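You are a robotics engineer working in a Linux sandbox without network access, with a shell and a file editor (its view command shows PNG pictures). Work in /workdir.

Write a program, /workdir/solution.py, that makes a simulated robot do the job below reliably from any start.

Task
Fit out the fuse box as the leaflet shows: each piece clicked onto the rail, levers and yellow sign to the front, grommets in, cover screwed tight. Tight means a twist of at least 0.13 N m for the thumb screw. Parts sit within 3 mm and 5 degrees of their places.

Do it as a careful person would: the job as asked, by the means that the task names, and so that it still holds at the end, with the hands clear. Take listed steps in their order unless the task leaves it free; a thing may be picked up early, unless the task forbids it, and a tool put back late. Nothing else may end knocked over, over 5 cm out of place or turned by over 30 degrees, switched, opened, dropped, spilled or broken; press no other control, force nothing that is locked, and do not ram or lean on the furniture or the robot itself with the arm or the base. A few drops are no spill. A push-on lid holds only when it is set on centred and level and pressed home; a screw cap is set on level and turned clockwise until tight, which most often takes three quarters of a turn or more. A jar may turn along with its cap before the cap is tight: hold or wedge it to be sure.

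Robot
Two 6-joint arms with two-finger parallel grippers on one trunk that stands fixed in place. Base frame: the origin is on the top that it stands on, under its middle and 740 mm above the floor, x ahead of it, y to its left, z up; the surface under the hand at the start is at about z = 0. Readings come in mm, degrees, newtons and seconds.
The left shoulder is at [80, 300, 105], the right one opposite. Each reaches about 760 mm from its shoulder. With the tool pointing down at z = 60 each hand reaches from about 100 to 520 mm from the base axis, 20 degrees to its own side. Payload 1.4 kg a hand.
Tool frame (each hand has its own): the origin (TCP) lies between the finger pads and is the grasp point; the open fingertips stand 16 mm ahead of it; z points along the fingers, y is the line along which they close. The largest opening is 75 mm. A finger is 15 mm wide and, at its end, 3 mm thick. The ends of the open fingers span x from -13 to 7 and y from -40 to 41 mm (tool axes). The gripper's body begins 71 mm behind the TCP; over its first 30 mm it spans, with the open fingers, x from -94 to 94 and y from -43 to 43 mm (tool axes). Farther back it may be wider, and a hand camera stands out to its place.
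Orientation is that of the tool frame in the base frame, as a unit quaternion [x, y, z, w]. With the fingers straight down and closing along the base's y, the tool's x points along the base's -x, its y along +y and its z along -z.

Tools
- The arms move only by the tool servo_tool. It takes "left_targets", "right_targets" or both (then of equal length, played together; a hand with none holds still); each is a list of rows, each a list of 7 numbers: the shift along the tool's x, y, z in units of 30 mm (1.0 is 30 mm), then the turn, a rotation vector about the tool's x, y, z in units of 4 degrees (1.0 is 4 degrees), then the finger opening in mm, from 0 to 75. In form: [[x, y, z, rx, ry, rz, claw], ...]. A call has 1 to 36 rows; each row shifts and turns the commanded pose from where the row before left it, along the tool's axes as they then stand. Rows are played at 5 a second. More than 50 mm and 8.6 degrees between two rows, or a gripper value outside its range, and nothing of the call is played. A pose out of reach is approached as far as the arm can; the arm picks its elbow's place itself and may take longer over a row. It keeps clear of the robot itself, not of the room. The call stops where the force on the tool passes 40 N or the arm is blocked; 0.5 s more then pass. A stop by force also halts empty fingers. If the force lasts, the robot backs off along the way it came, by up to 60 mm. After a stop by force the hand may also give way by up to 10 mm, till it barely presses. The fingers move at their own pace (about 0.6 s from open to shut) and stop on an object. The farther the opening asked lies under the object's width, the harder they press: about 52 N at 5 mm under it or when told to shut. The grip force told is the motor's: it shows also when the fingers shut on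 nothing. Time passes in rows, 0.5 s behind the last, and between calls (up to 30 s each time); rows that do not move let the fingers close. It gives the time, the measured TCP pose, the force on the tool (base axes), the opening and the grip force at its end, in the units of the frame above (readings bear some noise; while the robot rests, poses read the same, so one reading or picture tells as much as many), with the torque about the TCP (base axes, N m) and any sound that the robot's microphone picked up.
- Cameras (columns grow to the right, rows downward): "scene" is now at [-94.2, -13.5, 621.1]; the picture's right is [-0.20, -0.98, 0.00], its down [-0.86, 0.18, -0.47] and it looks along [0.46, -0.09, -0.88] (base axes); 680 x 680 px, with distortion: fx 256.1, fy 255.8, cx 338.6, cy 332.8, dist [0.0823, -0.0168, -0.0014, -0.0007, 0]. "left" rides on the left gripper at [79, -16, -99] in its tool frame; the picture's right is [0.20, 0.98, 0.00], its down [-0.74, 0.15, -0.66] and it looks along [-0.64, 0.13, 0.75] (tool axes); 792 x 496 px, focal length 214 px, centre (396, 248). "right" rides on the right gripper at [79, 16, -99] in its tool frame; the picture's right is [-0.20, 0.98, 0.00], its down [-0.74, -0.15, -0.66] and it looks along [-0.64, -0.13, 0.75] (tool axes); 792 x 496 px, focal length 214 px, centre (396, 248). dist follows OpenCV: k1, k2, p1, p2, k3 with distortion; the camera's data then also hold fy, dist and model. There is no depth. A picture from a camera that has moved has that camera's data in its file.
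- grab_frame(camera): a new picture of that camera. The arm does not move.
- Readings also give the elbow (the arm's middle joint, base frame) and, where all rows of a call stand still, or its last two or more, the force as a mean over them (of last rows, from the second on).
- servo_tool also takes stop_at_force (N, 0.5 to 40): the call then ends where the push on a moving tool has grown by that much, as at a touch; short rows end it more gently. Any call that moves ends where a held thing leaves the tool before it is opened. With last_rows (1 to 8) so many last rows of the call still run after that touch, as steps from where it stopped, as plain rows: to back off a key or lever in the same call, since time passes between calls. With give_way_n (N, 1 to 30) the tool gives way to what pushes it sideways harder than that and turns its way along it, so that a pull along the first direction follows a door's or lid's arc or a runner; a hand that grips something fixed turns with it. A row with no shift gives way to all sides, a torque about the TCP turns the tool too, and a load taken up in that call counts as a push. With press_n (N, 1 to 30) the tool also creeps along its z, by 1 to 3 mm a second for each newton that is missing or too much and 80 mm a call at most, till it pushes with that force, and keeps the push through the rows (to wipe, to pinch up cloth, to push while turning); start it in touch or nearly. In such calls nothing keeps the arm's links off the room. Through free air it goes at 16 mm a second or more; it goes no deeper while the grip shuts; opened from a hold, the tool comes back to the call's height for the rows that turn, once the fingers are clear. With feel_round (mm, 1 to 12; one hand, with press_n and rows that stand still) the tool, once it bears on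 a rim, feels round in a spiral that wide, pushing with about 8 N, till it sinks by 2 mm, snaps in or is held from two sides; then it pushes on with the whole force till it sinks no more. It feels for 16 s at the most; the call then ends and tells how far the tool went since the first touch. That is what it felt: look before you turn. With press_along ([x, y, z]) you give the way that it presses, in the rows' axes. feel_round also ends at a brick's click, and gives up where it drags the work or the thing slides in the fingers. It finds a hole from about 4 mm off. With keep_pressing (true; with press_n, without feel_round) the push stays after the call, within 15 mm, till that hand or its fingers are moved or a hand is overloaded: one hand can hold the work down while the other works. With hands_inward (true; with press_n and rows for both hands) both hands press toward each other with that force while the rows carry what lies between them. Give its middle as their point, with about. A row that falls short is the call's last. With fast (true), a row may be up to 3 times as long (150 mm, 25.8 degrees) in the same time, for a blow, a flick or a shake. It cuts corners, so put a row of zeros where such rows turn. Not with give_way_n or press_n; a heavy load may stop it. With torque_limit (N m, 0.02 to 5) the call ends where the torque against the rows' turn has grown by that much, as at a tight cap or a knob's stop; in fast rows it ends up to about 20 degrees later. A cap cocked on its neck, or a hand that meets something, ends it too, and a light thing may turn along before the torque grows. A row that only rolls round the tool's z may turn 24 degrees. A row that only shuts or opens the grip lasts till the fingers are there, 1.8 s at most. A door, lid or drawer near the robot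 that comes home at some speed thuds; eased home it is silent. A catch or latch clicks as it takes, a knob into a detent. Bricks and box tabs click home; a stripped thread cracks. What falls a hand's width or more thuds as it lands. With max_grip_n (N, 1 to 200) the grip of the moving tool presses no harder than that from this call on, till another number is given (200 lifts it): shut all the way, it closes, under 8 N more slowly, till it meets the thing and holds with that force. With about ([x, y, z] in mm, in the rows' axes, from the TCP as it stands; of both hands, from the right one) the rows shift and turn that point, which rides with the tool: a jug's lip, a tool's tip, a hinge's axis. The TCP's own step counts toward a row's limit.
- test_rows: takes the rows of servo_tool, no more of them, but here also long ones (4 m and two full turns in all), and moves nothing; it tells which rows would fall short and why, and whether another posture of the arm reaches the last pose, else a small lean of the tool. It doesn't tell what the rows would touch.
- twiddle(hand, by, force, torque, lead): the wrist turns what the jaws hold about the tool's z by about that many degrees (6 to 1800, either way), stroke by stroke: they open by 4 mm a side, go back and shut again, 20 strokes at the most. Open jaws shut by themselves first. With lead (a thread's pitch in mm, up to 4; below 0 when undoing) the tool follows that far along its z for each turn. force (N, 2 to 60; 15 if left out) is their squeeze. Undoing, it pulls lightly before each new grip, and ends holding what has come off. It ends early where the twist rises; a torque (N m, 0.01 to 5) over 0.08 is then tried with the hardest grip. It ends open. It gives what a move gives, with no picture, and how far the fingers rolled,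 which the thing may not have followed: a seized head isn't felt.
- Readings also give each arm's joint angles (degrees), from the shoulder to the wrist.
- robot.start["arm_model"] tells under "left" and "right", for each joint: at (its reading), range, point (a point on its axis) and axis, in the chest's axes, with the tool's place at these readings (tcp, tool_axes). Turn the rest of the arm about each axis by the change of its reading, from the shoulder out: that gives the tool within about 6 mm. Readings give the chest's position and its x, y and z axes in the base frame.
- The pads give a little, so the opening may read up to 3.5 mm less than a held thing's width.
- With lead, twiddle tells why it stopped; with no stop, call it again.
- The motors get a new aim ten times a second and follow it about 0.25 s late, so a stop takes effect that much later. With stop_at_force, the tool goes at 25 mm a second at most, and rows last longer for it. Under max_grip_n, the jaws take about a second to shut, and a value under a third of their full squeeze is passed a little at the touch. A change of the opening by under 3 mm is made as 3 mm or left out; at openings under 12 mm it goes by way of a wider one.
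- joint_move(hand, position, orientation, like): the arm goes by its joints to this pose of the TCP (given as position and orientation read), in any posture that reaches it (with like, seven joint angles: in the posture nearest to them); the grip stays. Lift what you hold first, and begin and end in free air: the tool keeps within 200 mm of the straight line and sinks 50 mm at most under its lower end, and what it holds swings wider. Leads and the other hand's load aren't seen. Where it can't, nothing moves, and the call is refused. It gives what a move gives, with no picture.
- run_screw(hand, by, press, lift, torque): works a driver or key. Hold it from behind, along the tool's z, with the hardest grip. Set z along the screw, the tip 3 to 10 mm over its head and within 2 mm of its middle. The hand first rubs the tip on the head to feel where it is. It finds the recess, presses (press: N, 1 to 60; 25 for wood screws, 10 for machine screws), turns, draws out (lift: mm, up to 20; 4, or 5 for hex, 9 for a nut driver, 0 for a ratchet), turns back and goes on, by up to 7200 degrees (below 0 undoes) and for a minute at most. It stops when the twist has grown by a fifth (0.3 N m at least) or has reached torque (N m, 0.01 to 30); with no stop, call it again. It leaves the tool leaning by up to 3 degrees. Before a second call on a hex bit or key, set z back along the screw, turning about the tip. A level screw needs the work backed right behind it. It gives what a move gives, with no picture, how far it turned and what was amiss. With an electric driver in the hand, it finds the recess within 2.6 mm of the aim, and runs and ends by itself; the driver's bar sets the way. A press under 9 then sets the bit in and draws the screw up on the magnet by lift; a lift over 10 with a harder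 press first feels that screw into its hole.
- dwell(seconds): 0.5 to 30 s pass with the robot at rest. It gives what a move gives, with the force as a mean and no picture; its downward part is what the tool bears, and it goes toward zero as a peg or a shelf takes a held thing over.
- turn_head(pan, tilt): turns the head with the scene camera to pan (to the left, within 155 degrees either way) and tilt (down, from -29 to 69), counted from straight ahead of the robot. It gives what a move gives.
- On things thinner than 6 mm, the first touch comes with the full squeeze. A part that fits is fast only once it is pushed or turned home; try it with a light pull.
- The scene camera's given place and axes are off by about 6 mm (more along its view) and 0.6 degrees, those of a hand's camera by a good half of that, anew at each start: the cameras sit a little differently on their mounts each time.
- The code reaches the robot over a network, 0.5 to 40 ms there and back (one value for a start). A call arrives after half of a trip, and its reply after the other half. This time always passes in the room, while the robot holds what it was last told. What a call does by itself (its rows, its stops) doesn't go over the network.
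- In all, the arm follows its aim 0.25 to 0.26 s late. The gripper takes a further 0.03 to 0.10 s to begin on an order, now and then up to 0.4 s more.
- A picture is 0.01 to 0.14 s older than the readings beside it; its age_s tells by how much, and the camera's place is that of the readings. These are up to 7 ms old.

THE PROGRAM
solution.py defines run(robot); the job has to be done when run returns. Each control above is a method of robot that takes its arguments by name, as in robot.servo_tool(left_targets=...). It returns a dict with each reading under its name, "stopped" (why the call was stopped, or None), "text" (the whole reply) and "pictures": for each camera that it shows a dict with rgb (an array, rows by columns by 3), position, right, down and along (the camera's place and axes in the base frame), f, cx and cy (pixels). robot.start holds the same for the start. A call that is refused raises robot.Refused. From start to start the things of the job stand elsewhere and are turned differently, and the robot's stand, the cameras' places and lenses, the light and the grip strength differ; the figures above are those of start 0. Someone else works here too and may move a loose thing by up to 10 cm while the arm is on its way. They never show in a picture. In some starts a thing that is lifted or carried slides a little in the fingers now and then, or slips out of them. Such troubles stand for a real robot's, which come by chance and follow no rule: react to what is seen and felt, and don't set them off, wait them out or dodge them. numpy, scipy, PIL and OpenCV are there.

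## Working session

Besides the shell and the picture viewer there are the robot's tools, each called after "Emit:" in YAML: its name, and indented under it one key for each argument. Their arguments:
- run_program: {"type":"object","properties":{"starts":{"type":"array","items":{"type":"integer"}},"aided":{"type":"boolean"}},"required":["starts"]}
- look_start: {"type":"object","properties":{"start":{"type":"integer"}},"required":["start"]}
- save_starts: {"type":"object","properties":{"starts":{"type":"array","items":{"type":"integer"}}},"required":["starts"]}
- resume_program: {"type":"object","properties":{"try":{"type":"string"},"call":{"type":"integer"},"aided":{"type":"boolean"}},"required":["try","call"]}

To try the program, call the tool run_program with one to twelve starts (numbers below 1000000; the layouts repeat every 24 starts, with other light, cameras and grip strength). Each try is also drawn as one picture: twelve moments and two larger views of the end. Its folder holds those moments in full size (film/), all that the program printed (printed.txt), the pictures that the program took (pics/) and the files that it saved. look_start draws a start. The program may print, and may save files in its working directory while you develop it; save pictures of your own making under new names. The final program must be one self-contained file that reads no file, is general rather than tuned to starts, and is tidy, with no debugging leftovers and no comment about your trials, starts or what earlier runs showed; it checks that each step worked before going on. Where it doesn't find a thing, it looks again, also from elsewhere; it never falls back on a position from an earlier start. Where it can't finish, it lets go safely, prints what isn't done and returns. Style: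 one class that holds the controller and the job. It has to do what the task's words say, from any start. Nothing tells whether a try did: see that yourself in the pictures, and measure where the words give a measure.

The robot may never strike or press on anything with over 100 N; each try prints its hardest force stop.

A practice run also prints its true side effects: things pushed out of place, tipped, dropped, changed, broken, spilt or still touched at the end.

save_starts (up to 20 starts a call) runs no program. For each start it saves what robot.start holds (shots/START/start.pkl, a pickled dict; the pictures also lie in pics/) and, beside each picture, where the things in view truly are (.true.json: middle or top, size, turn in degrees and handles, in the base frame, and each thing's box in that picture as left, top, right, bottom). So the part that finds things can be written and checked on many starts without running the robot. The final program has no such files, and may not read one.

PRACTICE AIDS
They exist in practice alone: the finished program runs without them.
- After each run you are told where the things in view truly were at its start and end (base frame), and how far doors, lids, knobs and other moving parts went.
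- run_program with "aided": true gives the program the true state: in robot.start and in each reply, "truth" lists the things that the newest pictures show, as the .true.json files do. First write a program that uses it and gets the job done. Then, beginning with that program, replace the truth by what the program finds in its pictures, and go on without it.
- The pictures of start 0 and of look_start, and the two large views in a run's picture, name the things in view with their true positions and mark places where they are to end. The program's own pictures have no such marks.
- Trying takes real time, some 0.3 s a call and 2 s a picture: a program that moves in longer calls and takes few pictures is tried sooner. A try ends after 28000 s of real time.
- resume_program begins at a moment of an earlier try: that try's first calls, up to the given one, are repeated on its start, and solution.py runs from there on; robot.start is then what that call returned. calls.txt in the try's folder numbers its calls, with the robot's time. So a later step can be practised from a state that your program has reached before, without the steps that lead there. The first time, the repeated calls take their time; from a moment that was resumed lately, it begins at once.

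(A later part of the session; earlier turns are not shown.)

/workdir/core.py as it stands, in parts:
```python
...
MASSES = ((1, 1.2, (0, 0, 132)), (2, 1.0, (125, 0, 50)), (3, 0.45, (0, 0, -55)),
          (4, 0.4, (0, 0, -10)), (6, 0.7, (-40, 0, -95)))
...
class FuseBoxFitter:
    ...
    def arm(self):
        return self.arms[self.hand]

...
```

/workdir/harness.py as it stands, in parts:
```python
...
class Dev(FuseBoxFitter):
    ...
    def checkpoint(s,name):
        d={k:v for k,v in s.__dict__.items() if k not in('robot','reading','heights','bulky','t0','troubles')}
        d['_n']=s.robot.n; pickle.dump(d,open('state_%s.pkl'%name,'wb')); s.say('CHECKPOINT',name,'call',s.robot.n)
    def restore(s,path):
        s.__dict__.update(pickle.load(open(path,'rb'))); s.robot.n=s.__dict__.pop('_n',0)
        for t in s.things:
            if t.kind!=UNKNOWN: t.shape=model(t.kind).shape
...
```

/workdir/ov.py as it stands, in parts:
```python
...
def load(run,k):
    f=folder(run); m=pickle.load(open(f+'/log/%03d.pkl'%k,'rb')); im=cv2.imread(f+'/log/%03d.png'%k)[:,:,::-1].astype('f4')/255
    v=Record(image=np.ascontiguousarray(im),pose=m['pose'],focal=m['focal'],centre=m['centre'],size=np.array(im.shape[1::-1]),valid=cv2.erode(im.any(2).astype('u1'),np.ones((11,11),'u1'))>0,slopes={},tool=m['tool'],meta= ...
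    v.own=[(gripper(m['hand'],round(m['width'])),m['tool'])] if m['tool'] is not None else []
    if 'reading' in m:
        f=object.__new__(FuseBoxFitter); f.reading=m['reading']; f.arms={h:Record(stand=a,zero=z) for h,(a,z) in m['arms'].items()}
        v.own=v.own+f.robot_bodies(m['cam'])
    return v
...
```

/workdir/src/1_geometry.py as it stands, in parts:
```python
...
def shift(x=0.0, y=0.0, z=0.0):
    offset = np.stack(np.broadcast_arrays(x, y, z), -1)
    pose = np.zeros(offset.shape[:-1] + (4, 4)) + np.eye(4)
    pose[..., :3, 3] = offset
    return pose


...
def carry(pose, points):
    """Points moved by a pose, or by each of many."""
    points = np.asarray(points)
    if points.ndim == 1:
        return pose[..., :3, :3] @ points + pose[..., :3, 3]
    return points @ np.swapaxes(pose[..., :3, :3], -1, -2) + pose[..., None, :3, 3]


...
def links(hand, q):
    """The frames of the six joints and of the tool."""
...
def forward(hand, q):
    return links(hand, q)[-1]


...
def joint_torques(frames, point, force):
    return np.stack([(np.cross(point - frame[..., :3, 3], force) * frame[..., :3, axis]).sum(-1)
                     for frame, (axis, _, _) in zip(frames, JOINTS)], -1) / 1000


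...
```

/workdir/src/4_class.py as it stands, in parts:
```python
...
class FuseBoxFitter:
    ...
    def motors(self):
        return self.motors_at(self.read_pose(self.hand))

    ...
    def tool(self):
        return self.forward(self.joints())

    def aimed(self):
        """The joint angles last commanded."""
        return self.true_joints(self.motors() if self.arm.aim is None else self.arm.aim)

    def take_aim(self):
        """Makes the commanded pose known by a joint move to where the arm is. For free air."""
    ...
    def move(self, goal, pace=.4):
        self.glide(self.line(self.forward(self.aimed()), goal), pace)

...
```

Emit:
run_program:
  starts: [1,13,8,19]
  aided: true

```text
start 1: the program ran to its end; ended at 358 s after 185 calls; force stops 0; side effects: none; picture: runs/039_start1/film.png
truly, at the start (base frame, mm): cable grommet middle [290.0, -65.0, 13.0], turned -117.0 degrees; cable grommet middle [394.0, -54.0, 13.0], turned -104.0 degrees; fuse box cover middle [273.0, 69.0, 10.0], turned 3.0 degrees; isolator middle [338.0, 661.0, 18.0], turned -94.0 degrees; trip switch middle [462.0, 697.0, 18.0], turned 58.0 degrees; cooker trip middle [223.0, 728.0, 9.0], turned 6.0 degrees; ring trip middle [422.0, 546.0, 9.0], turned -6.0 degrees; heater trip middle [95.0, 520.0, 9.0], turned -138.0 degrees; shed trip middle [74.0, 659.0, 9.0], turned -124.0 degrees; lighting trip middle [163.0, 855.0, 9.0], turned -72.0 degrees; lighting trip middle [303.0, 766.0, 9.0], turned -164.0 degrees; blanking piece middle [268.0, 558.0, 31.0], turned 71.0 degrees; thumb screw middle [220.0, -63.0, 19.0], turned -90.0 degrees; thumb screw middle [220.0, -117.0, 19.0], turned -90.0 degrees; leaflet middle [579.0, 400.0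, 133.0], turned -90.0 degrees
truly, at the end (base frame, mm): cable grommet middle [359.0, 410.0, 56.0], turned 90.0 degrees; cable grommet middle [359.0, 290.0, 56.0], turned 90.0 degrees; fuse box cover middle [273.0, 69.0, 10.0], turned 3.0 degrees; trip switch middle [462.0, 697.0, 18.0], turned 58.0 degrees; cooker trip middle [223.0, 728.0, 9.0], turned 6.0 degrees; ring trip middle [422.0, 546.0, 9.0], turned -6.0 degrees; heater trip middle [95.0, 520.0, 9.0], turned -138.0 degrees; shed trip middle [74.0, 659.0, 9.0], turned -124.0 degrees; lighting trip middle [163.0, 855.0, 9.0], turned -72.0 degrees; lighting trip middle [303.0, 766.0, 9.0], turned -164.0 degrees; thumb screw middle [220.0, -63.0, 19.0], turned -90.0 degrees; thumb screw middle [220.0, -117.0, 19.0], turned -90.0 degrees
the grommet does not go into its notch. | The fuse box is fitted out. | 185 t358 END cpu 117

start 13: the program ran to its end; ended at 257 s after 99 calls; force stops 0; side effects: none; picture: runs/039_start13/film.png
truly, at the start (base frame, mm): cable grommet middle [301.0, -96.0, 13.0], turned 1.0 degrees; cable grommet middle [356.0, -81.0, 13.0], turned 98.0 degrees; fuse box cover middle [315.0, 91.0, 10.0], turned 2.0 degrees; isolator middle [409.0, 600.0, 18.0], turned -147.0 degrees; trip switch middle [410.0, 839.0, 18.0], turned 174.0 degrees; cooker trip middle [102.0, 747.0, 9.0], turned -50.0 degrees; ring trip middle [305.0, 635.0, 9.0], turned 150.0 degrees; heater trip middle [294.0, 745.0, 9.0], turned -94.0 degrees; shed trip middle [24.0, 549.0, 9.0], turned -20.0 degrees; lighting trip middle [156.0, 576.0, 9.0], turned 175.0 degrees; lighting trip middle [434.0, 468.0, 9.0], turned -174.0 degrees; blanking piece middle [206.0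, 874.0, 9.0], turned 21.0 degrees; thumb screw middle [220.0, -63.0, 19.0], turned -90.0 degrees; thumb screw middle [190.0, -102.0, 10.0], turned 58.0 degrees; leaflet middle [579.0, 400.0, 133.0], turned -90.0 degrees
truly, at the end (base frame, mm): cable grommet middle [358.0, 290.0, 56.0], turned -90.0 degrees; cable grommet middle [358.0, 410.0, 56.0], turned -90.0 degrees; fuse box cover middle [315.0, 91.0, 10.0], turned 2.0 degrees; isolator middle [409.0, 600.0, 18.0], turned -147.0 degrees; cooker trip middle [102.0, 747.0, 9.0], turned -50.0 degrees; heater trip middle [294.0, 745.0, 9.0], turned -94.0 degrees; shed trip middle [24.0, 549.0, 9.0], turned -20.0 degrees; lighting trip middle [156.0, 576.0, 9.0], turned 175.0 degrees; lighting trip middle [434.0, 468.0, 9.0], turned -174.0 degrees; blanking piece middle [206.0, 874.0, 9.0], turned 21.0 degrees; thumb screw middle [220.0, -63.0, 19.0], turned -90.0 degrees; thumb screw middle [190.0, -102.0, 10.0], turned 58.0 degrees
The fuse box is fitted out. | 99 t257 END cpu 103

start 8: the program ran to its end; ended at 414 s after 198 calls; force stops 0; side effects: none; picture: runs/039_start8/film.png
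truly, at the start (base frame, mm): cable grommet middle [449.0, -86.0, 13.0], turned -139.0 degrees; cable grommet middle [288.0, -95.0, 13.0], turned -107.0 degrees; fuse box cover middle [347.0, 52.0, 10.0], turned -2.0 degrees; isolator middle [482.0, 694.0, 18.0], turned 90.0 degrees; trip switch middle [146.0, 873.0, 18.0], turned 99.0 degrees; cooker trip middle [85.0, 741.0, 9.0], turned -160.0 degrees; ring trip middle [143.0, 544.0, 9.0], turned 115.0 degrees; heater trip middle [476.0, 803.0, 9.0], turned 163.0 degrees; shed trip middle [287.0, 687.0, 9.0], turned -94.0 degrees; lighting trip middle [366.0, 584.0, 9.0], turned 84.0 degrees; lighting trip middle [302.0, 814.0, 9.0], turned -109.0 degrees; blanking piece middle [172.0, 651.0, 31.0], turned -72.0 degrees; thumb screw middle [220.0, -63.0, 19.0], turned -90.0 degrees; thumb screw middle [220.0, -117.0, 19.0], turned -90.0 degrees; leaflet middle [565.0, 381.0, 133.0], turned -89.0 degrees
truly, at the end (base frame, mm): cable grommet middle [358.0, 290.0, 56.0], turned 90.0 degrees; cable grommet middle [359.0, 410.0, 56.0], turned 90.0 degrees; fuse box cover middle [347.0, 52.0, 10.0], turned -2.0 degrees; isolator middle [482.0, 694.0, 18.0], turned 90.0 degrees; trip switch middle [146.0, 873.0, 18.0], turned 99.0 degrees; cooker trip middle [85.0, 741.0, 9.0], turned -160.0 degrees; ring trip middle [143.0, 544.0, 9.0], turned 115.0 degrees; shed trip middle [287.0, 687.0, 9.0], turned -94.0 degrees; lighting trip middle [302.0, 814.0, 9.0], turned -109.0 degrees; blanking piece middle [172.0, 651.0, 31.0], turned -72.0 degrees; thumb screw middle [220.0, -63.0, 19.0], turned -90.0 degrees; thumb screw middle [220.0, -117.0, 19.0], turned -90.0 degrees; leaflet middle [565.0, 381.0, 133.0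], turned -89.0 degrees
the cable grommet is out of reach. x2 | The fuse box is fitted out. | 198 t414 END cpu 154

start 19: the program ran to its end; ended at 252 s after 106 calls; force stops 0; side effects: none; picture: runs/039_start19/film.png
truly, at the start (base frame, mm): cable grommet middle [292.0, -89.0, 13.0], turned -128.0 degrees; cable grommet middle [374.0, -95.0, 13.0], turned -18.0 degrees; fuse box cover middle [318.0, 85.0, 10.0], turned 4.0 degrees; isolator middle [406.0, 622.0, 18.0], turned -63.0 degrees; trip switch middle [493.0, 747.0, 18.0], turned -98.0 degrees; cooker trip middle [389.0, 860.0, 9.0], turned -81.0 degrees; ring trip middle [97.0, 785.0, 9.0], turned -134.0 degrees; heater trip middle [369.0, 748.0, 9.0], turned -39.0 degrees; shed trip middle [206.0, 845.0, 35.0], turned -26.0 degrees; lighting trip middle [142.0, 624.0, 9.0], turned -99.0 degrees; lighting trip middle [431.0, 459.0, 9.0], turned -152.0 degrees; blanking piece middle [246.0, 738.0, 31.0], turned -94.0 degrees; thumb screw middle [220.0, -63.0, 19.0], turned -90.0 degrees; thumb screw middle [220.0, -117.0, 19.0], turned -90.0 degrees; leaflet middle [579.0, 400.0, 133.0], turned -90.0 degrees
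truly, at the end (base frame, mm): cable grommet middle [358.0, 410.0, 56.0], turned 90.0 degrees; cable grommet middle [358.0, 290.0, 56.0], turned -90.0 degrees; fuse box cover middle [318.0, 85.0, 10.0], turned 4.0 degrees; ring trip middle [97.0, 785.0, 9.0], turned -134.0 degrees; heater trip middle [369.0, 748.0, 9.0], turned -39.0 degrees; shed trip middle [206.0, 845.0, 35.0], turned -26.0 degrees; lighting trip middle [142.0, 624.0, 9.0], turned -99.0 degrees; lighting trip middle [431.0, 459.0, 9.0], turned -152.0 degrees; blanking piece middle [246.0, 738.0, 31.0], turned -94.0 degrees; thumb screw middle [220.0, -63.0, 19.0], turned -90.0 degrees; thumb screw middle [220.0, -117.0, 19.0], turned -90.0 degrees
The fuse box is fitted out. | 106 t252 END cpu 91
```

```bash
cd /workdir && cat > a_bias.py <<'EOF'
from harness import *
np.set_printoptions(precision=2)
def gravity(q):
    fr=links('left',q)
    return sum(joint_torques(fr,carry(fr[l],p),(0,0,-9.81*m))*(np.arange(6)<=l) for l,m,p in MASSES)
def data(d):
    A=np.loadtxt(d+'/plays.txt'); A=A[(A[:,1]==A[-1,1])&(A[:,3]==0)&(A[:,4]==1)]
    return Record(n=A[:,0],held=A[:,2],aim=A[:,5:11],q=A[:,11:17],a0=A[:,17:23],q0=A[:,23:29],last=A[:,29:35],F=A[:,35:38])
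if __name__=='__main__':
  for d in sorted(glob.glob('runs/%s_start*'%sys.argv[1])):
    D=data(d); free=(abs(D.aim-D.a0).max(1)>8); lag=D.aim-D.q; G=gravity(D.q); print(d,free.sum())
    for j in range(6):
        k=free&(abs(D.last[:,j])>.5)
        if k.sum()<6: continue
        M=np.c_[np.ones(k.sum()),np.sign(D.last[k,j]),G[k,j]]; x=np.linalg.lstsq(M,lag[k,j],rcond=None)[0]
        M2=M[:,:2]; x2=np.linalg.lstsq(M2,lag[k,j],rcond=None)[0]
        print('  j%d n%d const,fric,grav'%(j,k.sum()),x,'res %.2f'%np.std(lag[k,j]-M@x),'| const,fric',x2,'res %.2f'%np.std(lag[k,j]-M2@x2),'G %.1f..%.1f'%(G[k,j].min(),G[k,j].max()))
EOF
python a_bias.py 039
```

```text
runs/039_start1 47
  j0 n42 const,fric,grav [-0.28  0.08  0.  ] res 0.74 | const,fric [-0.28  0.08] res 0.74 G 0.0..0.0
  j1 n41 const,fric,grav [ 0.4   0.39 -0.05] res 0.43 | const,fric [0.08 0.34] res 0.45 G 0.4..10.7
  j2 n37 const,fric,grav [-0.38  0.18  0.08] res 0.29 | const,fric [0.05 0.19] res 0.29 G 4.6..6.1
  j3 n35 const,fric,grav [ 0.28  0.26 -0.47] res 0.42 | const,fric [0.15 0.37] res 0.44 G -0.2..1.0
  j4 n39 const,fric,grav [-1.41  2.42 -0.5 ] res 3.33 | const,fric [-1.44  2.46] res 3.34 G -0.4..0.4
  j5 n42 const,fric,grav [-0.11  0.28 14.08] res 0.28 | const,fric [-0.11  0.27] res 0.29 G -0.0..0.0
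runs/039_start13 26
  j0 n22 const,fric,grav [-0.1   0.09  0.  ] res 0.33 | const,fric [-0.1   0.09] res 0.33 G 0.0..0.0
  j1 n20 const,fric,grav [-0.09  0.14  0.02] res 0.25 | const,fric [0.03 0.19] res 0.26 G 0.0..10.3
  j2 n22 const,fric,grav [-0.64  0.12  0.13] res 0.30 | const,fric [0.05 0.13] res 0.30 G 4.6..6.2
  j3 n16 const,fric,grav [0.05 0.29 0.02] res 0.26 | const,fric [0.07 0.29] res 0.26 G -0.2..1.2
  j4 n22 const,fric,grav [-0.34  0.86  0.94] res 1.43 | const,fric [-0.42  0.77] res 1.44 G -0.4..0.4
  j5 n23 const,fric,grav [ 0.06  0.26 -0.71] res 0.27 | const,fric [0.06 0.26] res 0.27 G -0.0..0.0
runs/039_start19 28
  j0 n22 const,fric,grav [-0.04  0.17  0.  ] res 0.41 | const,fric [-0.04  0.17] res 0.41 G 0.0..0.0
  j1 n23 const,fric,grav [ 0.56  0.54 -0.05] res 0.97 | const,fric [0.28 0.47] res 0.98 G 0.1..12.5
  j2 n27 const,fric,grav [ 0.11  0.42 -0.01] res 0.92 | const,fric [0.06 0.42] res 0.92 G 4.1..6.2
  j3 n24 const,fric,grav [ 0.2   0.36 -0.32] res 0.28 | const,fric [0.06 0.45] res 0.30 G -0.3..1.2
  j4 n24 const,fric,grav [-1.24  2.73 10.17] res 3.07 | const,fric [-1.32  1.44] res 3.54 G -0.4..0.4
  j5 n24 const,fric,grav [-0.1   0.22  7.43] res 0.29 | const,fric [-0.1   0.18] res 0.29 G -0.0..0.0
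runs/039_start8 50
  j0 n44 const,fric,grav [-0.3   0.12  0.  ] res 0.64 | const,fric [-0.3   0.12] res 0.64 G 0.0..0.0
  j1 n38 const,fric,grav [-0.19  0.16  0.06] res 0.36 | const,fric [0.18 0.26] res 0.38 G 0.4..11.1
  j2 n44 const,fric,grav [ 1.22  0.24 -0.25] res 0.55 | const,fric [-0.13  0.21] res 0.56 G 4.6..6.4
  j3 n38 const,fric,grav [ 0.24  0.34 -0.07] res 0.34 | const,fric [0.2  0.35] res 0.34 G -0.2..1.3
  j4 n43 const,fric,grav [-0.63  2.67  9.57] res 2.44 | const,fric [-1.51  2.21] res 3.29 G -0.4..0.4
  j5 n45 const,fric,grav [ 0.04  0.29 -3.64] res 0.23 | const,fric [0.05 0.3 ] res 0.23 G -0.0..0.0
```

```bash
cd /workdir && cat > a_bias2.py <<'EOF'
from a_bias import *
np.set_printoptions(precision=1)
D=data(sys.argv[1])
for k in np.nonzero((D.n>=int(sys.argv[2]))&(D.n<=int(sys.argv[3])))[0]: print(int(D.n[k]),int(D.held[k]),'q',D.q[k].round(),'step',D.aim[k]-D.a0[k],'lag',D.aim[k]-D.q[k],'F',D.F[k])
EOF
python a_bias2.py runs/039_start1 12 85 | sed 's/  */ /g' | awk 'NR%2==0 || NR>28' | head -45
```

```text
19 0 q [ 12. -13. 99. 71. -10. -44.] step [ 0. -0. 0. 0. 0. 0.] lag [ 0.3 0.3 -0. -0.2 -0.2 -0.2] F [ 0.1 -0.1 -0.3]
24 0 q [ -3. -27. 131. 32. 37. -44.] step [-16. -14.6 31.8 -39.4 48.1 0.1] lag [-0.3 -0.1 -0.1 0.1 0.4 0.1] F [0.8 0.4 1.5]
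28 0 q [ 37. -30. 127. 42. -10. -110.] step [ 51.8 -45.1 42.2 -23.2 -65.1 -7. ] lag [-0.1 -0.5 0.7 -0.6 -0. 0.2] F [1.8 0.3 0.9]
32 0 q [ 59. 29. 81. 81. -46. 58.] step [ -6.6 40.4 -21. 8.3 -1.8 152.7] lag [-0.1 0.3 -0.2 0.2 -0.1 0.1] F [-1.3 -0.7 0.6]
36 0 q [ 65. -36. 107. 74. -15. 107.] step [ 40.9 -40.8 31.4 -7.9 -14.5 2.6] lag [ 0.4 0.2 -0.3 0.1 -0.5 -0.2] F [3.3 1.5 2.2]
40 0 q [-68. 2. 100. 56. 22. 85.] step [-57.4 25.9 -18.5 -5.5 -23.2 24.8] lag [-0.2 0.1 0.1 -0.3 -0.3 0. ] F [ 0.5 -2.4 1.7]
44 0 q [ 51. 16. 77. 80. -11. 98.] step [-49.6 -18.6 9.8 8.1 31.5 33. ] lag [-0.2 -0.4 0.2 0.3 0. 0.2] F [-0.2 1.1 -0.2]
48 0 q [ 79. 5. 93. 78. 0. -100.] step [ 25.8 -38.2 54.8 -5.3 6.5 -9.8] lag [ 0.2 -0.3 0.4 -0.3 0.2 -0.4] F [1.1 2.7 1.9]
52 0 q [-49. 28. 92. 45. -32. -66.] step [-2.6 2.9 2.1 -5.8 0.4 1.7] lag [-0.4 0.2 0.2 0.2 0.2 0.2] F [0.8 0. 2.2]
54 0 q [-49. 29. 92. 45. -32. -66.] step [-0.1 0.4 0.2 -1.4 -0.1 0.3] lag [-0.3 -0.1 0.4 -0.6 0.2 0.5] F [-0.7 1.9 0.3]
56 0 q [-50. 29. 93. 44. -32. -65.] step [ 0. -0.2 0.4 -0.3 0. 0. ] lag [-0.3 -0.2 0.6 -0.5 0.2 0.5] F [ 2.4 -1.5 0.2]
58 1 q [-49. 28. 90. 48. -32. -66.] step [ 0.4 -1.2 -4. 5.3 -0.2 -0.5] lag [-0.2 -0.6 -0.6 0.4 0.2 0.1] F [ 0.5 0.1 -0.8]
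60 1 q [ 1. 7. 106. 66. 50. 86.] step [26.1 -9.2 15.3 6.6 44.6 81.4] lag [-0.2 -0.4 0.4 0.3 0.6 0.6] F [ 4.7 -1.1 0.7]
63 1 q [ 0. 8. 109. 64. 50. 87.] step [ 0. -0.3 0.6 -0.1 -0. 0.1] lag [-0.4 -0.6 0.4 0.2 0.6 0.9] F [0.6 0.9 2.3]
64 1 q [ 0. 8. 108. 65. 51. 89.] step [-0.4 -0.2 -0.6 0.3 0.6 0.7] lag [-0.3 -0.5 0.1 -0. 0.5 -0. ] F [-2.8 1.3 -1.5]
65 1 q [ 0. 8. 108. 64. 51. 89.] step [ 0. -0. 0.3 -0.3 -0. 0. ] lag [-0.5 -0.5 0.4 -0.2 0.5 0. ] F [ 3.9 -0.6 0.3]
66 1 q [ 0. 8. 108. 64. 51. 88.] step [ 0. -0. 0.1 -0.1 -0.6 -0.8] lag [-0.3 -0.5 0.4 0. 0.2 -0.1] F [ 0.5 -0.5 0.4]
67 1 q [ 0. 7. 109. 63. 51. 87.] step [ 0.6 -0.3 0.3 -0.3 -0. -0.3] lag [-0.1 -0.6 0.2 0.3 0.1 0.1] F [ 1.4 -0.7 1.2]
68 1 q [ 0. 8. 110. 61. 51. 88.] step [-0.2 1.5 1.4 -2.2 0.1 0.4] lag [-0.3 0.1 0.1 0.2 0.1 0.5] F [ 1.4 -0.3 0.8]
69 1 q [ 0. 8. 110. 62. 50. 89.] step [-1.7 0.4 -0.2 1. -6.1 1.2] lag [-1.7 0.4 -0. 0.9 -5.4 0.6] F [-0.6 6.2 2. ]
70 1 q [ 5. 7. 109. 61. 40. 82.] step [ 5.7 -1.5 -1.2 -0.7 -11.2 -7.4] lag [-0.7 0.5 0. 1.4 -6.2 -0.2] F [0.6 4.1 3.9]
71 1 q [ 7. 7. 110. 59. 36. 80.] step [ 2.3 0.3 0.9 -1.9 -0.5 -1.9] lag [-0.6 0.7 0.2 1.1 -3.2 -0.1] F [-0.5 2.1 2.2]
72 1 q [ 7. 8. 111. 57. 37. 80.] step [ 0.5 1.1 2.7 -3.4 2.1 0. ] lag [-0.1 1. 1.4 -0.2 -1.5 0.2] F [3.7 1.4 7.4]
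73 1 q [ 7. 8. 111. 57. 36. 80.] step [-0. 2.1 1.7 1. -4.8 -0. ] lag [-0.2 2.9 3.2 0.7 -5.8 0.1] F [ 0.5 0.6 17. ]
74 1 q [ 7. 8. 112. 57. 36. 79.] step [-0. 2.8 2.2 1.3 -6.2 -0. ] lag [ -0.3 5.1 4.9 2. -11.3 0.3] F [-2. 1. 24.9]
75 1 q [ 7. 8. 111. 56. 37. 80.] step [ 0. -5.9 -4.8 -2.9 13.4 0. ] lag [ 0.1 0. 0.4 -0.4 0.2 0.2] F [ 2.2 -0.3 -0.3]
76 0 q [ 7. 8. 111. 56. 37. 80.] step [ 0. -0. 0. 0. -0. 0.] lag [-0. -0.2 0.4 -0.4 0.2 0. ] F [-0.1 -0.4 1. ]
77 0 q [ 3. 7. 106. 66. 37. 85.] step [-4.4 -1. -6.5 10.7 0.3 5.5] lag [-0.5 -0.7 -0.2 0.5 0.4 0.5] F [ 0.8 -0.3 -0.7]
78 0 q [-37. 39. 68. 59. -32. -67.] step [ -39.2 32.3 -36.5 -8.1 -70. -153. ] lag [-0.2 0.1 0.5 -0.3 -0.3 -0.5] F [ 1. -1.3 1.3]
80 0 q [-39. 40. 73. 51. -31. -63.] step [-2.5 1.1 4.6 -8.1 1.1 4.9] lag [-0.3 0.4 0.1 -0.2 0.3 0.2] F [ 3.2 -2.6 1.2]
81 0 q [-39. 40. 74. 50. -31. -63.] step [-0.2 -0. 1. -1.1 0. 0.3] lag [-0.2 0.3 0.2 -0.1 0.2 0.1] F [ 0.9 -0.7 1.4]
82 0 q [-40. 40. 74. 50. -31. -62.] step [-0.1 0.5 -0.7 0.1 0.1 0.2] lag [-0.2 0.2 -0.2 -0.2 0.3 0.1] F [-1.2 0.1 -0.2]
83 0 q [-40. 41. 73. 50. -31. -62.] step [-0.1 0.3 -0.4 0. 0. 0.1] lag [-0.3 -0.1 0. -0.2 0.4 0.2] F [-6.9 5.1 -0.7]
84 0 q [-40. 41. 74. 50. -31. -62.] step [ 0. -0.3 0.4 -0.1 0. 0. ] lag [-0.3 -0.2 0.2 -0.1 0.3 0.1] F [ 0.6 -0.6 0.5]
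85 0 q [-40. 41. 74. 50. -31. -62.] step [ 0. -0. 0. 0. 0. 0.] lag [-0.3 -0.2 0.2 -0.1 0.3 0.1] F [1.1 0.9 0.4]
```

```bash
cd /workdir && for s in 1 13; do echo == $s; grep -E " (beside|over|relaxed) |CHECKPOINT|STOP" runs/038_start$s/log.txt | sed -E 's/\[[^]]*\] lag/lag/; s/ F .*//; s/ t[0-9]+//' | head -48 | tr '\n' ';' | sed 's/  */ /g; s/CHECKPOINT//g; s/call [0-9]*//g'; echo; done; python - <<'EOF'
import pickle
m=pickle.load(open('/workdir/runs/038_start1/log/088.pkl','rb')); print(m['motors'].round(1), m['reading']['left_joint angles'])
EOF
```

```text
== 1
53  stock ;71 over lag [-2.3 -1.2 3.2];83 over lag [ 1.9 -1.3 1.9];91 relaxed lag [ 0.7 -1.8 -0.7];93  s0 ;109 over lag [ 0.6 -3. 4.1];117 relaxed lag [ 0.6 0.8 -1.1];119  s1 ;172 beside lag [ 1.6 -2.4 3.4];180 relaxed lag [ 1.3 -1.2 -0.3];182  s2 ;236 beside lag [ 1. -0.7 4.2];244 relaxed lag [ 1.1 -1. -0.8];246  s3 ;305 beside lag [ 0.3 -1. 4.1];311 relaxed lag [ 0.8 -1.6 -0.6];313  s4 ;369 beside lag [ 0.7 -0.8 5.3];377 relaxed lag [ 0.9 -1.8 -0.5];379  s5 ;414 beside lag [-0.2 -2.3 5.3];422 relaxed lag [ 0.3 -1.5 -0.5];424  s6 ;459 beside lag [-0.7 -1.5 6.4];467 relaxed lag [ 0.7 -1.4 -0.4];469  s7 ;505 beside lag [-1.7 -1.4 5.6];513 relaxed lag [ 0.8 -1.9 -0.3];515  s8 ;551 beside lag [-1. -1.7 7.3];557 relaxed lag [ 0.7 -1.5 -0.3];559  s9 ;573 beside lag [-4.1 -5.2 1.8];580 relaxed lag [ 0.3 -2.7 0.1];582  s10 ;582  s11 ;600 over lag [-3.8 -2. 7.2];605 relaxed lag [-0.2 -1.2 -0.5];607  s12 ;626 over lag [-1.6 -2. 7.8];637 over lag [-1.7 -2.6 6.6];660 over lag [-1.4 -1.2 8.6];683 over lag [-1.8 -3.9 7.7];706 over lag [-3. -0.5 5.6];724  s13 ;742 over lag [-6.3 -4.2 7.3];753 over lag [-1.6 -3.2 7.6];771  s14 ;
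== 13
51  stock ;66 over lag [-0.4 1.6 -1.5];74 relaxed lag [ 0.5 3.4 -1.1];76  s0 ;89 over lag [ 0.4 2.9 -0.2];97 relaxed lag [-1.2 0.8 -1.3];99  s1 ;152 beside lag [2.1 1.1 3.4];161 relaxed lag [0.2 0.7 0. ];163  s2 ;217 beside lag [ 1.7 -0.8 2.8];225 relaxed lag [0.3 1.4 0.4];227  s3 ;260 beside lag [ 0.5 -0.8 2. ];268 relaxed lag [-0.1 1.4 0.7];270  s4 ;304 beside lag [0.2 0.2 2. ];311 relaxed lag [ 0.2 1.1 -0.2];313  s5 ;345 beside lag [0.3 0.8 1.6];353 relaxed lag [-0.1 0.4 -0.3];355  s6 ;389 beside lag [ 1.1 -1.7 1.6];396 relaxed lag [-0. 0.8 0.4];398  s7 ;432 beside lag [ 0.1 -1.5 2.5];439 relaxed lag [-0.3 1.3 0.1];441  s8 ;493 beside lag [ 0.7 -1.5 2.7];499 relaxed lag [0.3 0.3 0.1];501  s9 ;550 beside lag [-0.6 -1.6 2.7];558 relaxed lag [-0.1 -0.1 -0.1];560  s10 ;560  s11 ;578 over lag [-0.9 -1.1 6.5];583 relaxed lag [-2.6 -1.5 -0.7];585  s12 ;603 over lag [-1.9 -1.6 2.7];621  s13 ;671 over lag [-3. -2.6 4.9];694 over lag [-2.8 -2.1 7.9];717 over lag [-4. -1.9 5.8];740 over lag [-3.2 -0.6 6.8];763 over lag [-2.6 -1.3 6.2];786 over lag [-4. -1.8 5. ];809 over lag [-4.4 -2.1 6.5];832 over lag [-3.9 0.6 4.7];
[ 45.1   4.9 102.7  73.1   1.8  87.7] [-45.4, 4.8, 0.0, 102.6, 73.3, 92.0, 87.4]
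```

```bash
cd /workdir && cat > solution.py <<'EOF'
import sys; sys.path.insert(0,'/workdir')
from harness import *
def run(robot):
    s=Dev(robot); s.restore('/workdir/runs/038_start1/state_s14.pkl'); s.reading=robot.dwell(seconds=.5)
    print('lag at checkpoint',s.arm.aim-s.motors(),(s.forward(s.aimed())-s.tool())[:3,3],s.reading['left_ft_force'])
    for i in range(3):
        a=s.tool(); s.take_aim(); print('after take_aim moved',(s.tool()-a)[:3,3],s.reading['left_ft_force'])
    g=s.tool()
    for dz in (10,0,10,0):
        s.move(shift(z=dz)@g); print(dz,'lag',(s.forward(s.aimed())-s.tool())[:3,3],s.reading['left_ft_force'])
    print(s.reading['text'])
EOF
```

```text
(no output)
```

Emit:
resume_program:
  try: "038_start1"
  call: 771

```text
start 1: the program ran to its end; ended at 1266 s after 8 calls; force stops 0; side effects: none; picture: runs/040_start1/film.png
truly, at the start (base frame, mm): cable grommet middle [290.0, -65.0, 13.0], turned -117.0 degrees; cable grommet middle [394.0, -54.0, 13.0], turned -104.0 degrees; fuse box cover middle [273.0, 69.0, 10.0], turned 3.0 degrees; isolator middle [338.0, 661.0, 18.0], turned -94.0 degrees; trip switch middle [462.0, 697.0, 18.0], turned 58.0 degrees; cooker trip middle [223.0, 728.0, 9.0], turned 6.0 degrees; ring trip middle [422.0, 546.0, 9.0], turned -6.0 degrees; heater trip middle [95.0, 520.0, 9.0], turned -138.0 degrees; shed trip middle [74.0, 659.0, 9.0], turned -124.0 degrees; lighting trip middle [163.0, 855.0, 9.0], turned -72.0 degrees; lighting trip middle [303.0, 766.0, 9.0], turned -164.0 degrees; blanking piece middle [268.0, 558.0, 31.0], turned 71.0 degrees; thumb screw middle [220.0, -63.0, 19.0], turned -90.0 degrees; thumb screw middle [220.0, -117.0, 19.0],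 turned -90.0 degrees; leaflet middle [579.0, 400.0, 133.0], turned -90.0 degrees
truly, at the end (base frame, mm): fuse box cover middle [284.0, 351.0, 80.0], turned -90.0 degrees; isolator middle [285.0, 269.0, 55.0], turned -90.0 degrees; trip switch middle [285.0, 305.0, 55.0], turned -90.0 degrees; cooker trip middle [285.0, 332.0, 55.0], turned -90.0 degrees; ring trip middle [285.0, 350.0, 55.0], turned -90.0 degrees; heater trip middle [285.0, 368.0, 55.0], turned -90.0 degrees; shed trip middle [285.0, 386.0, 55.0], turned -90.0 degrees; lighting trip middle [285.0, 422.0, 55.0], turned -90.0 degrees; lighting trip middle [285.0, 404.0, 55.0], turned -90.0 degrees; blanking piece middle [285.0, 440.0, 51.0], turned 90.0 degrees; thumb screw middle [302.0, 212.0, 84.0], turned -121.0 degrees; leaflet middle [579.0, 400.0, 133.0], turned -90.0 degrees
lag at checkpoint [-0.7 -0.7 -1.   1.2  0.4  0.6] [-2.1 -1.7  7.5] [0.4, -0.3, -1.7]
after take_aim moved [ 0.  -0.3 -0.1] [-0.5, 0.6, 0.5]
after take_aim moved [ 0.1  0.  -0. ] [-0.2, 0.3, -0.9]
after take_aim moved [-0.1 -0.   0. ] [0.2, 0.2, 0.9]
10 lag [ 0.7 -0.5  1.4] [0.3, 0.8, -0.5]
0 lag [-1.1  0.7 -2.2] [0.3, 0.2, 0.3]
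10 lag [ 1.4 -0.   1.3] [0.0, -0.2, -0.1]
0 lag [-0.1  0.4 -0.4] [0.7, -0.8, 0.6]
clock: 1266.2
left_position: [286.1, 222.3, 125.3]
left_orientation: [0.233, 0.973, 0.003, 0.006]
left_ft_force: [0.7, -0.8, 0.6]
left_wrist_torque: [0.0, 0.04, -0.03]
left_width: 31.8
left_gripper_force: 0.1
left_joint angles: [20.4, 1.7, 0.0, 102.7, 75.0, 90.5, -6.4]
left_elbow: [86.1, 289.8, 369.2]
right_position: [156.5, -466.3, 282.4]
right_orientation: [0.479, 0.832, -0.14, 0.243]
right_ft_force: [-0.3, -0.3, 0.4]
right_wrist_torque: [-0.03, 0.0, 0.01]
right_width: 75.0
right_gripper_force: 0.0
right_joint angles: [-59.9, -24.9, 0.0, 88.1, 84.3, 90.0, -0.1]
right_elbow: [14.2, -221.0, 344.0]
left joints allow a turn about the tool's z of: [120.0, -130.0]
chest position: [0.1, 0.3, 105.1]
chest axes: [[1.0, 0.0, 0.0], [0.0, 1.0, 0.0], [0.0, 0.0, 1.0]]
head pan, tilt: [55.0, 54.9]
```

```bash
cd /workdir && grep -h -B2 -A2 "slipped out" runs/03[458]_start*/log.txt | grep -v "^--\|#.* see" | cut -c1-170 | grep -v "^Trying" | head -50
```

```text
   [196] STOP stopped in row 6 (left hand): the held thing left the tool; the commanded pose is now the measured one
196 t421 RECOVER yellow trip switch held False w 6.4 tool [156.4 621.8  85.4]
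197 t421   truth [([140.0, 601.0, 35.0], 179.0, 0)]
   [235] STOP stopped in row 10 (left hand): the held thing left the tool; the commanded pose is now the measured one
235 t493 RECOVER orange cooker trip held False w 0.0 tool [ 66.4 694.7  43. ]
236 t493   truth [([66.0, 680.0, 9.0], 104.0, 90)]
   [250] STOP stopped in row 5 (left hand): the held thing left the tool; the commanded pose is now the measured one
250 t516 RECOVER orange cooker trip held False w 0.0 tool [ 70.5 704.4  39.5]
251 t516   truth [([65.0, 683.0, 9.0], 102.0, 90)]
959 t1494 over [-1.6  0.2 15.  -0.4 10.4  0.3] lag [0.5 1.  1.9] F [-0.1, -1.3, -1.2] w 17.4
   [960] STOP stopped in row 4 (left hand): the held thing left the tool; the commanded pose is now the measured one
960 t1496 RECOVER thumb screw held False w 0.0 tool [235.8 427.7 100.3]
961 t1496   truth [([194.0, -117.0, 10.0], 78.0, 91), ([-134.0, 388.0, 11.0], -12.0, 75)]
   [293] STOP stopped in row 5 (left hand): the held thing left the tool; the commanded pose is now the measured one
293 t552 RECOVER purple ring trip held False w 0.0 tool [426.3 378.9 102.4]
294 t552   truth [([417.0, 361.0, 9.0], 81.0, 90)]
   [349] STOP stopped in row 6 (left hand): the held thing left the tool; the commanded pose is now the measured one
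349 t642 RECOVER blue heater trip held False w 0.0 tool [ 98.1 802.6  39.6]
350 t642   truth [([97.0, 818.0, 9.0], -71.0, 90)]
   [486] STOP stopped in row 6 (left hand): the held thing left the tool; the commanded pose is now the measured one
486 t854 RECOVER green lighting trip held False w 0.0 tool [ 31.6 631.   79.8]
487 t854   truth [([57.0, 634.0, 9.0], -170.0, 90), ([252.0, 678.0, 9.0], 4.0, 90)]
   [501] STOP stopped in row 5 (left hand): the held thing left the tool; the commanded pose is now the measured one
501 t879 RECOVER green lighting trip held False w 0.0 tool [ 30.1 626.   74.8]
502 t879   truth [([61.0, 629.0, 9.0], -170.0, 90), ([252.0, 678.0, 9.0], 4.0, 90)]
   [175] STOP stopped in row 11 (left hand): the held thing left the tool; the commanded pose is now the measured one
175 t318 RECOVER yellow trip switch held False w 0.0 tool [182.7 578.6 135.3]
176 t318   truth [([65.0, 612.0, 18.0], 173.0, 90)]
   [429] STOP stopped in row 9 (left hand): the held thing left the tool; the commanded pose is now the measured one
429 t710 RECOVER black shed trip held False w 0.0 tool [273.9 530.4 164.1]
430 t710   truth [([310.0, 567.0, 9.0], 83.0, 90)]
   [849] STOP stopped in row 6 (left hand): the held thing left the tool; the commanded pose is now the measured one
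849 t1225 RECOVER black shed trip held False w 0.0 tool [415.7 474.9 100.4]
850 t1225   truth [([444.0, 438.0, 9.0], 17.0, 90)]
   [1086] STOP stopped in row 10 (left hand): the held thing left the tool; the commanded pose is now the measured one
1086 t1592 RECOVER blanking piece held False w 0.0 tool [178.9 721.9 106.9]
1087 t1592   truth [([226.0, 744.0, 9.0], -17.0, 90)]
   [634] STOP stopped in row 3 (left hand): the force on the tool passed its limit at 40 N (the readings are from after the stop); the commanded pose is now the measured 
634 t1015 RECOVER cover held False w 0.0 tool [231.6 123.1  39.9]
635 t1015   truth [([239.0, 61.0, 10.0], 7.0, 0)]
   [176] STOP stopped in row 16 (left hand): the held thing left the tool; the commanded pose is now the measured one
176 t379 RECOVER yellow trip switch held False w 0.0 tool [341.1 584.   72.3]
177 t379   truth [([331.0, 611.0, 18.0], 175.0, 90)]
   [129] STOP stopped in row 11 (left hand): the held thing left the tool; the commanded pose is now the measured one
129 t290 RECOVER red isolator held False w 0.0 tool [ 74.  546.5 102.8]
130 t290   truth [([144.0, 527.0, 18.0], 150.0, 90)]
   [436] STOP stopped in row 5 (left hand): the held thing left the tool; the commanded pose is now the measured one
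436 t774 RECOVER blue heater trip held False w 5.9 tool [218.5 675.1  82. ]
437 t774   truth [([232.0, 660.0, 35.0], -133.0, 0)]
   [504] STOP stopped in row 6 (left hand): the held thing left the tool; the commanded pose is now the measured one
```

```bash
cd /workdir && for s in 10 5 19 2 20; do echo == $s; grep -B3 -A2 "^Trying" runs/038_start$s/log.txt | grep -v "^--\|  stand\|  truth" | cut -c1-150 | sed 's/  */ /g' | grep -v "slipped" | head -34; done | head -120
```

```text
== 10
51 t164 plan cable grommet left cost 3.8 lean 35 w 13.5 final 0.6s
51 t164 plan cable grommet left cost 3.4 lean -22 w 13.5 final 0.3s
51 t164 plan cable grommet left cost 3.4 lean -22 w 13.5 final 0.2s
Trying again: no free way for the arm.
51 t164 RECOVER cable grommet held False w 75.1 tool [519.4 691.6 190.1]
166 t360 plan yellow trip switch left cost 29.9 lean -54 w 44.0 [364.4 626.3 17.7] ypr[177.9 90. ] 2.1s
168 t366 #38 see yellow trip switch True 0.86 moved [-1.9 0.5 -0.9 -0.1 -0.2 0.1] facing 13.3 TRUE [454.0, 637.0, 18.0] y111 t90 err [-1.3 2.1 -2.4
 [176] STOP stopped in row 16 (left hand): the held thing left the tool; the commanded pose is now the measured one
176 t379 RECOVER yellow trip switch held False w 0.0 tool [341.1 584. 72.3]
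713 t1209 hook [ 13.3 3.5 12. 1. -12.5 -0.3] lag [-24.2 -14.6 -15.6] F [0.0, 0.8, 2.8] w 17.8
714 t1210 level [13. 3.4 11.7 1.4 -3. -0.2] lag [-23.7 -13.4 -14.5] F [-2.5, -0.3, 2.1] w 17.8
716 t1212 #105 grip 0.80 n85 [ 0.1 -0.1 -0.3 0. 0.8 -0. ] w 17.8
Trying again: the hand is held up.
717 t1214 RECOVER thumb screw held True w 17.8 tool [243.7 443.6 116.8]
Trying again: the hand did not arrive.
719 t1220 RECOVER thumb screw held True w 17.8 tool [422. 592.8 99.5]
724 t1227 #106 grip 0.65 n70 [ 0.9 -0.1 -1. 0. 0.3 -0. ] w 17.8
731 t1235 #107 see thumb screw False 0.15 moved [ 0. 0. 0. 0. -0. -0.] facing 0.0 TRUE [357.0, 597.0, 16.0] y143 t180 err [ 51.1 -17.2 -3.1]
Trying again: the thumb screw did not stay as it was set down.
731 t1235 RECOVER thumb screw held False w 38.0 tool [373.7 574.8 53. ]
921 t1480 down [ -0.5 -17.4 4.6 -3.4 0.1 4.1] lag [-4.3 10.2 -9.6] F [-1.0, -2.6, 4.1] w 17.8
923 t1484 turned [ -4.5 -3.7 3.9 -0.7 0.8 -25.2] lag [ 2.9 2.8 -1.3] F [1.2, 0.7, 0.8] w 17.8
924 t1485 pull [ 9.7 -2.7 20.7 0.6 -3.6 -24.6] lag [2.1 0.8 2.4] F [0.2, 1.7, 0.8] w 17.8
Trying again: the screw does not find its thread.
925 t1487 RECOVER thumb screw held True w 17.8 tool [228.1 435.1 113.9]
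928 t1492 #120 grip 0.51 n49 [-0.4 0. 1. 0. -0.2 0. ] w 17.8
935 t1500 #121 see thumb screw False 0.34 moved [ 0. 0. 0. 0. -0. -0.] facing 0.0 TRUE [160.0, 511.0, 10.0] y-105 t91 err [10.5 -1.8 1.1]
Trying again: the thumb screw did not stay as it was set down.
935 t1500 RECOVER thumb screw held False w 37.8 tool [149.8 514.1 58.5]
991 t1590 turned [ 4.6 -1.9 5.2 -2.3 0.1 -19.2] lag [-5.5 2.8 -2.5] F [0.2, -2.3, -2.8] w 18.2
992 t1591 pull [ 2.9 2. 3. -1.8 1. -18.8] lag [ 4. -3.5 20.3] F [0.9, -0.8, -6.5] w 18.2
995 t1595 CHECKPOINT s13 call 995
Trying again: row 6 steps farther than a row can; nothing moved.
995 t1595 RECOVER None held False w 32.2 tool [229.3 431.6 98.9]
== 5
134 t308 CHECKPOINT s1 call 134
134 t308 plan red isolator right cost 32.9 lean -126 w 44.0 [ 179.1 -671.4 17.7] ypr[150.3 90. ] 4.0s
136 t312 #33 see red isolator True 0.89 moved [-0.1 -1. 0. 0.2 -0.1 0. ] facing 2.6 TRUE [410.0, -367.0, 18.0] y-177 t90 err [ 2.1 2.2 -0.5]
Trying again: the hand is held up.
137 t314 RECOVER red isolator held False w 64.1 tool [ 427.4 -393.4 54.1]
279 t549 plan orange cooker trip right cost 17.1 lean -56 w 45 [220.9 -95.8 0. ] ypr[-176.7 0. 0. ] 2.5s
281 t558 #56 see orange cooker trip True 0.88 moved [ 1.1 0.8 -0.9 0.1 -0.2 -0. ] facing 14.6 TRUE [160.0, -111.0, 9.0] y-171 t90 err [3.6 1.4 0.7]
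281 t558 #56 see green lighting trip True 0.88 moved [ 0.4 0.3 -0.1 0.3 0.3 -0.1] facing 16.4 TRUE [119.0, 9.0, 9.0] y-80 t90 err [2.8 1.8 0.1]
Trying again: the hand is held up.
282 t559 RECOVER orange cooker trip held False w 64.3 tool [ 116.8 -116.4 58.5]
301 t600 #60 see black shed trip True 0.80 moved [ 1.9 0.8 0.6 0.1 -0.3 0.2] facing 14.6 TRUE [288.0, -83.0, 9.0] y124 t90 err [3.1 2.8 0.8]
309 t609 #61 see orange cooker trip True 0.94 moved [-0.7 -1.2 0.9 -0.1 -0.3 0.2] facing 16.0 TRUE [220.0, -81.0, 35.0] y-173 t0 err [2.1 2. 0.5]
309 t609 plan orange cooker trip right cost 4.5 lean 12 w 45 final 0.1s
Trying again: the hand did not arrive.
310 t615 RECOVER orange cooker trip held False w 64.4 tool [227. -77.9 93.2]
== 19
 [446] STOP stopped in row 4 (left hand): the force on the tool passed its limit at 46 N (the readings are from after the stop); the commanded pose 
446 t799 pressed [ 3.1 -0.2 -1.4 -0.3 -0.7 0.1] lag [0. 0. 0.] F [-1.3, -1.0, 3.9] w 44.4
447 t800 relaxed [ 2. -0.3 -1.3 -0.3 -0.6 0.4] lag [0. 1.1 1.2] F [-0.7, -0.4, 1.7] w 44.4
Trying again: the black shed trip does not click in.
448 t801 RECOVER black shed trip held True w 44.4 tool [287.4 387.8 99.1]
453 t813 #68 grip 0.65 n168 [ 0.1 -0.1 -0.1 0. -0.2 0.2] w 44.4
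== 2
464 t795 CHECKPOINT s8 call 464
464 t795 plan green lighting trip left cost inf lean 12 w 45 final 4.7s
464 t795 DRAG green lighting trip [488.1 748.7] [-45. -77.9] lean 36 ytilt 0.00
Trying again: row 16 steps farther than a row can; nothing moved.
464 t795 RECOVER green lighting trip held False w 56.0 tool [294.4 406. 124.1]
468 t802 #72 id [445.5 755.9] 117 -> green lighting trip | gree 0.95/220/0.91/1.0
468 t802 plan green lighting trip left cost inf lean 12 w 45 final 2.5s
468 t802 DRAG green lighting trip [487.7 749.8] [-45. -77.9] lean 36 ytilt 0.00
Trying again: row 10 steps farther than a row can; nothing moved.
468 t802 RECOVER green lighting trip held False w 75.1 tool [396. 696.8 219.1]
472 t811 #74 id [460.7 748. ] 97 -> green lighting trip | gree 0.97/214/0.90/1.0
472 t811 plan green lighting trip left cost inf lean 12 w 45 final 2.1s
472 t811 DRAG green lighting trip [488. 748.6] [-45. -77.9] lean 36 ytilt 0.00
Trying again: row 9 steps farther than a row can; nothing moved.
472 t811 RECOVER green lighting trip held False w 75.1 tool [370.5 698.7 165.6]
476 t823 #76 id [447.4 766.2] 130 -> green lighting trip | red 0.41/146/0.67/1.0 gree 0.96/301/0.95/1.0
476 t823 plan green lighting trip left cost inf lean 12 w 45 final 5.9s
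476 t823 DRAG green lighting trip [487.3 749.8] [-45. -77.9] lean 36 ytilt 0.00
Trying again: row 22 steps farther than a row can; nothing moved.
476 t823 RECOVER green lighting trip held False w 75.1 tool [315.2 722.7 147.2]
== 20
122 t281 #32 see red isolator True 0.85 moved [-0.3 -1. 0.9 0. -0. 0. ] facing 5.6 TRUE [59.0, 517.0, 18.0] y159 t90 err [-7. 4.7 -0.6]
122 t281 #32 see purple ring trip True 0.99 moved [-0.2 0.2 -0.8 -0.1 -0.5 0. ] facing 6.7 TRUE [55.0, 636.0, 9.0] y56 t90 err [-6.7 4.6 -0.8]
 [129] STOP stopped in row 11 (left hand): the held thing left the tool; the commanded pose is now the measured one
129 t290 RECOVER red isolator held False w 0.0 tool [ 74. 546.5 102.8]
429 t765 #74 see blanking piece True 0.97 moved [ 0.1 -0.2 1.6 -0.3 0. 0.1] facing 0.0 TRUE [329.0, 837.0, 9.0] y7 t90 err [-3.3 3. -0.5]
429 t765 #74 see green lighting trip True 0.95 moved [ 0.3 0.8 -0.4 -0.3 0.3 -0.1] facing 7.5 TRUE [158.0, 828.0, 9.0] y155 t90 err [-2.8 4.7 -0.4]
 [436] STOP stopped in row 5 (left hand): the held thing left the tool; the commanded pose is now the measured one
436 t774 RECOVER blue heater trip held False w 5.9 tool [218.5 675.1 82. ]
750 t1244 plan thumb screw left cost 32.5 lean -90 w 31.0 [109.4 134.5 9.3] ypr[-172.8 -90. ] 1.0s
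750 t1244 plan thumb screw left cost 18.5 lean -45 w 18.6 final 1.0s
753 t1252 #115 see thumb screw False 0.71 moved [ 0. 0. 0. -0. 0. 0.] facing 0.0 TRUE [176.0, -115.0, 10.0] y150 t91 err [-13.9 2.7 -0.7]
Trying again: the thumb screw is not where it was.
753 t1252 RECOVER thumb screw held False w 27.8 tool [186.9 -70.8 48.4]
```

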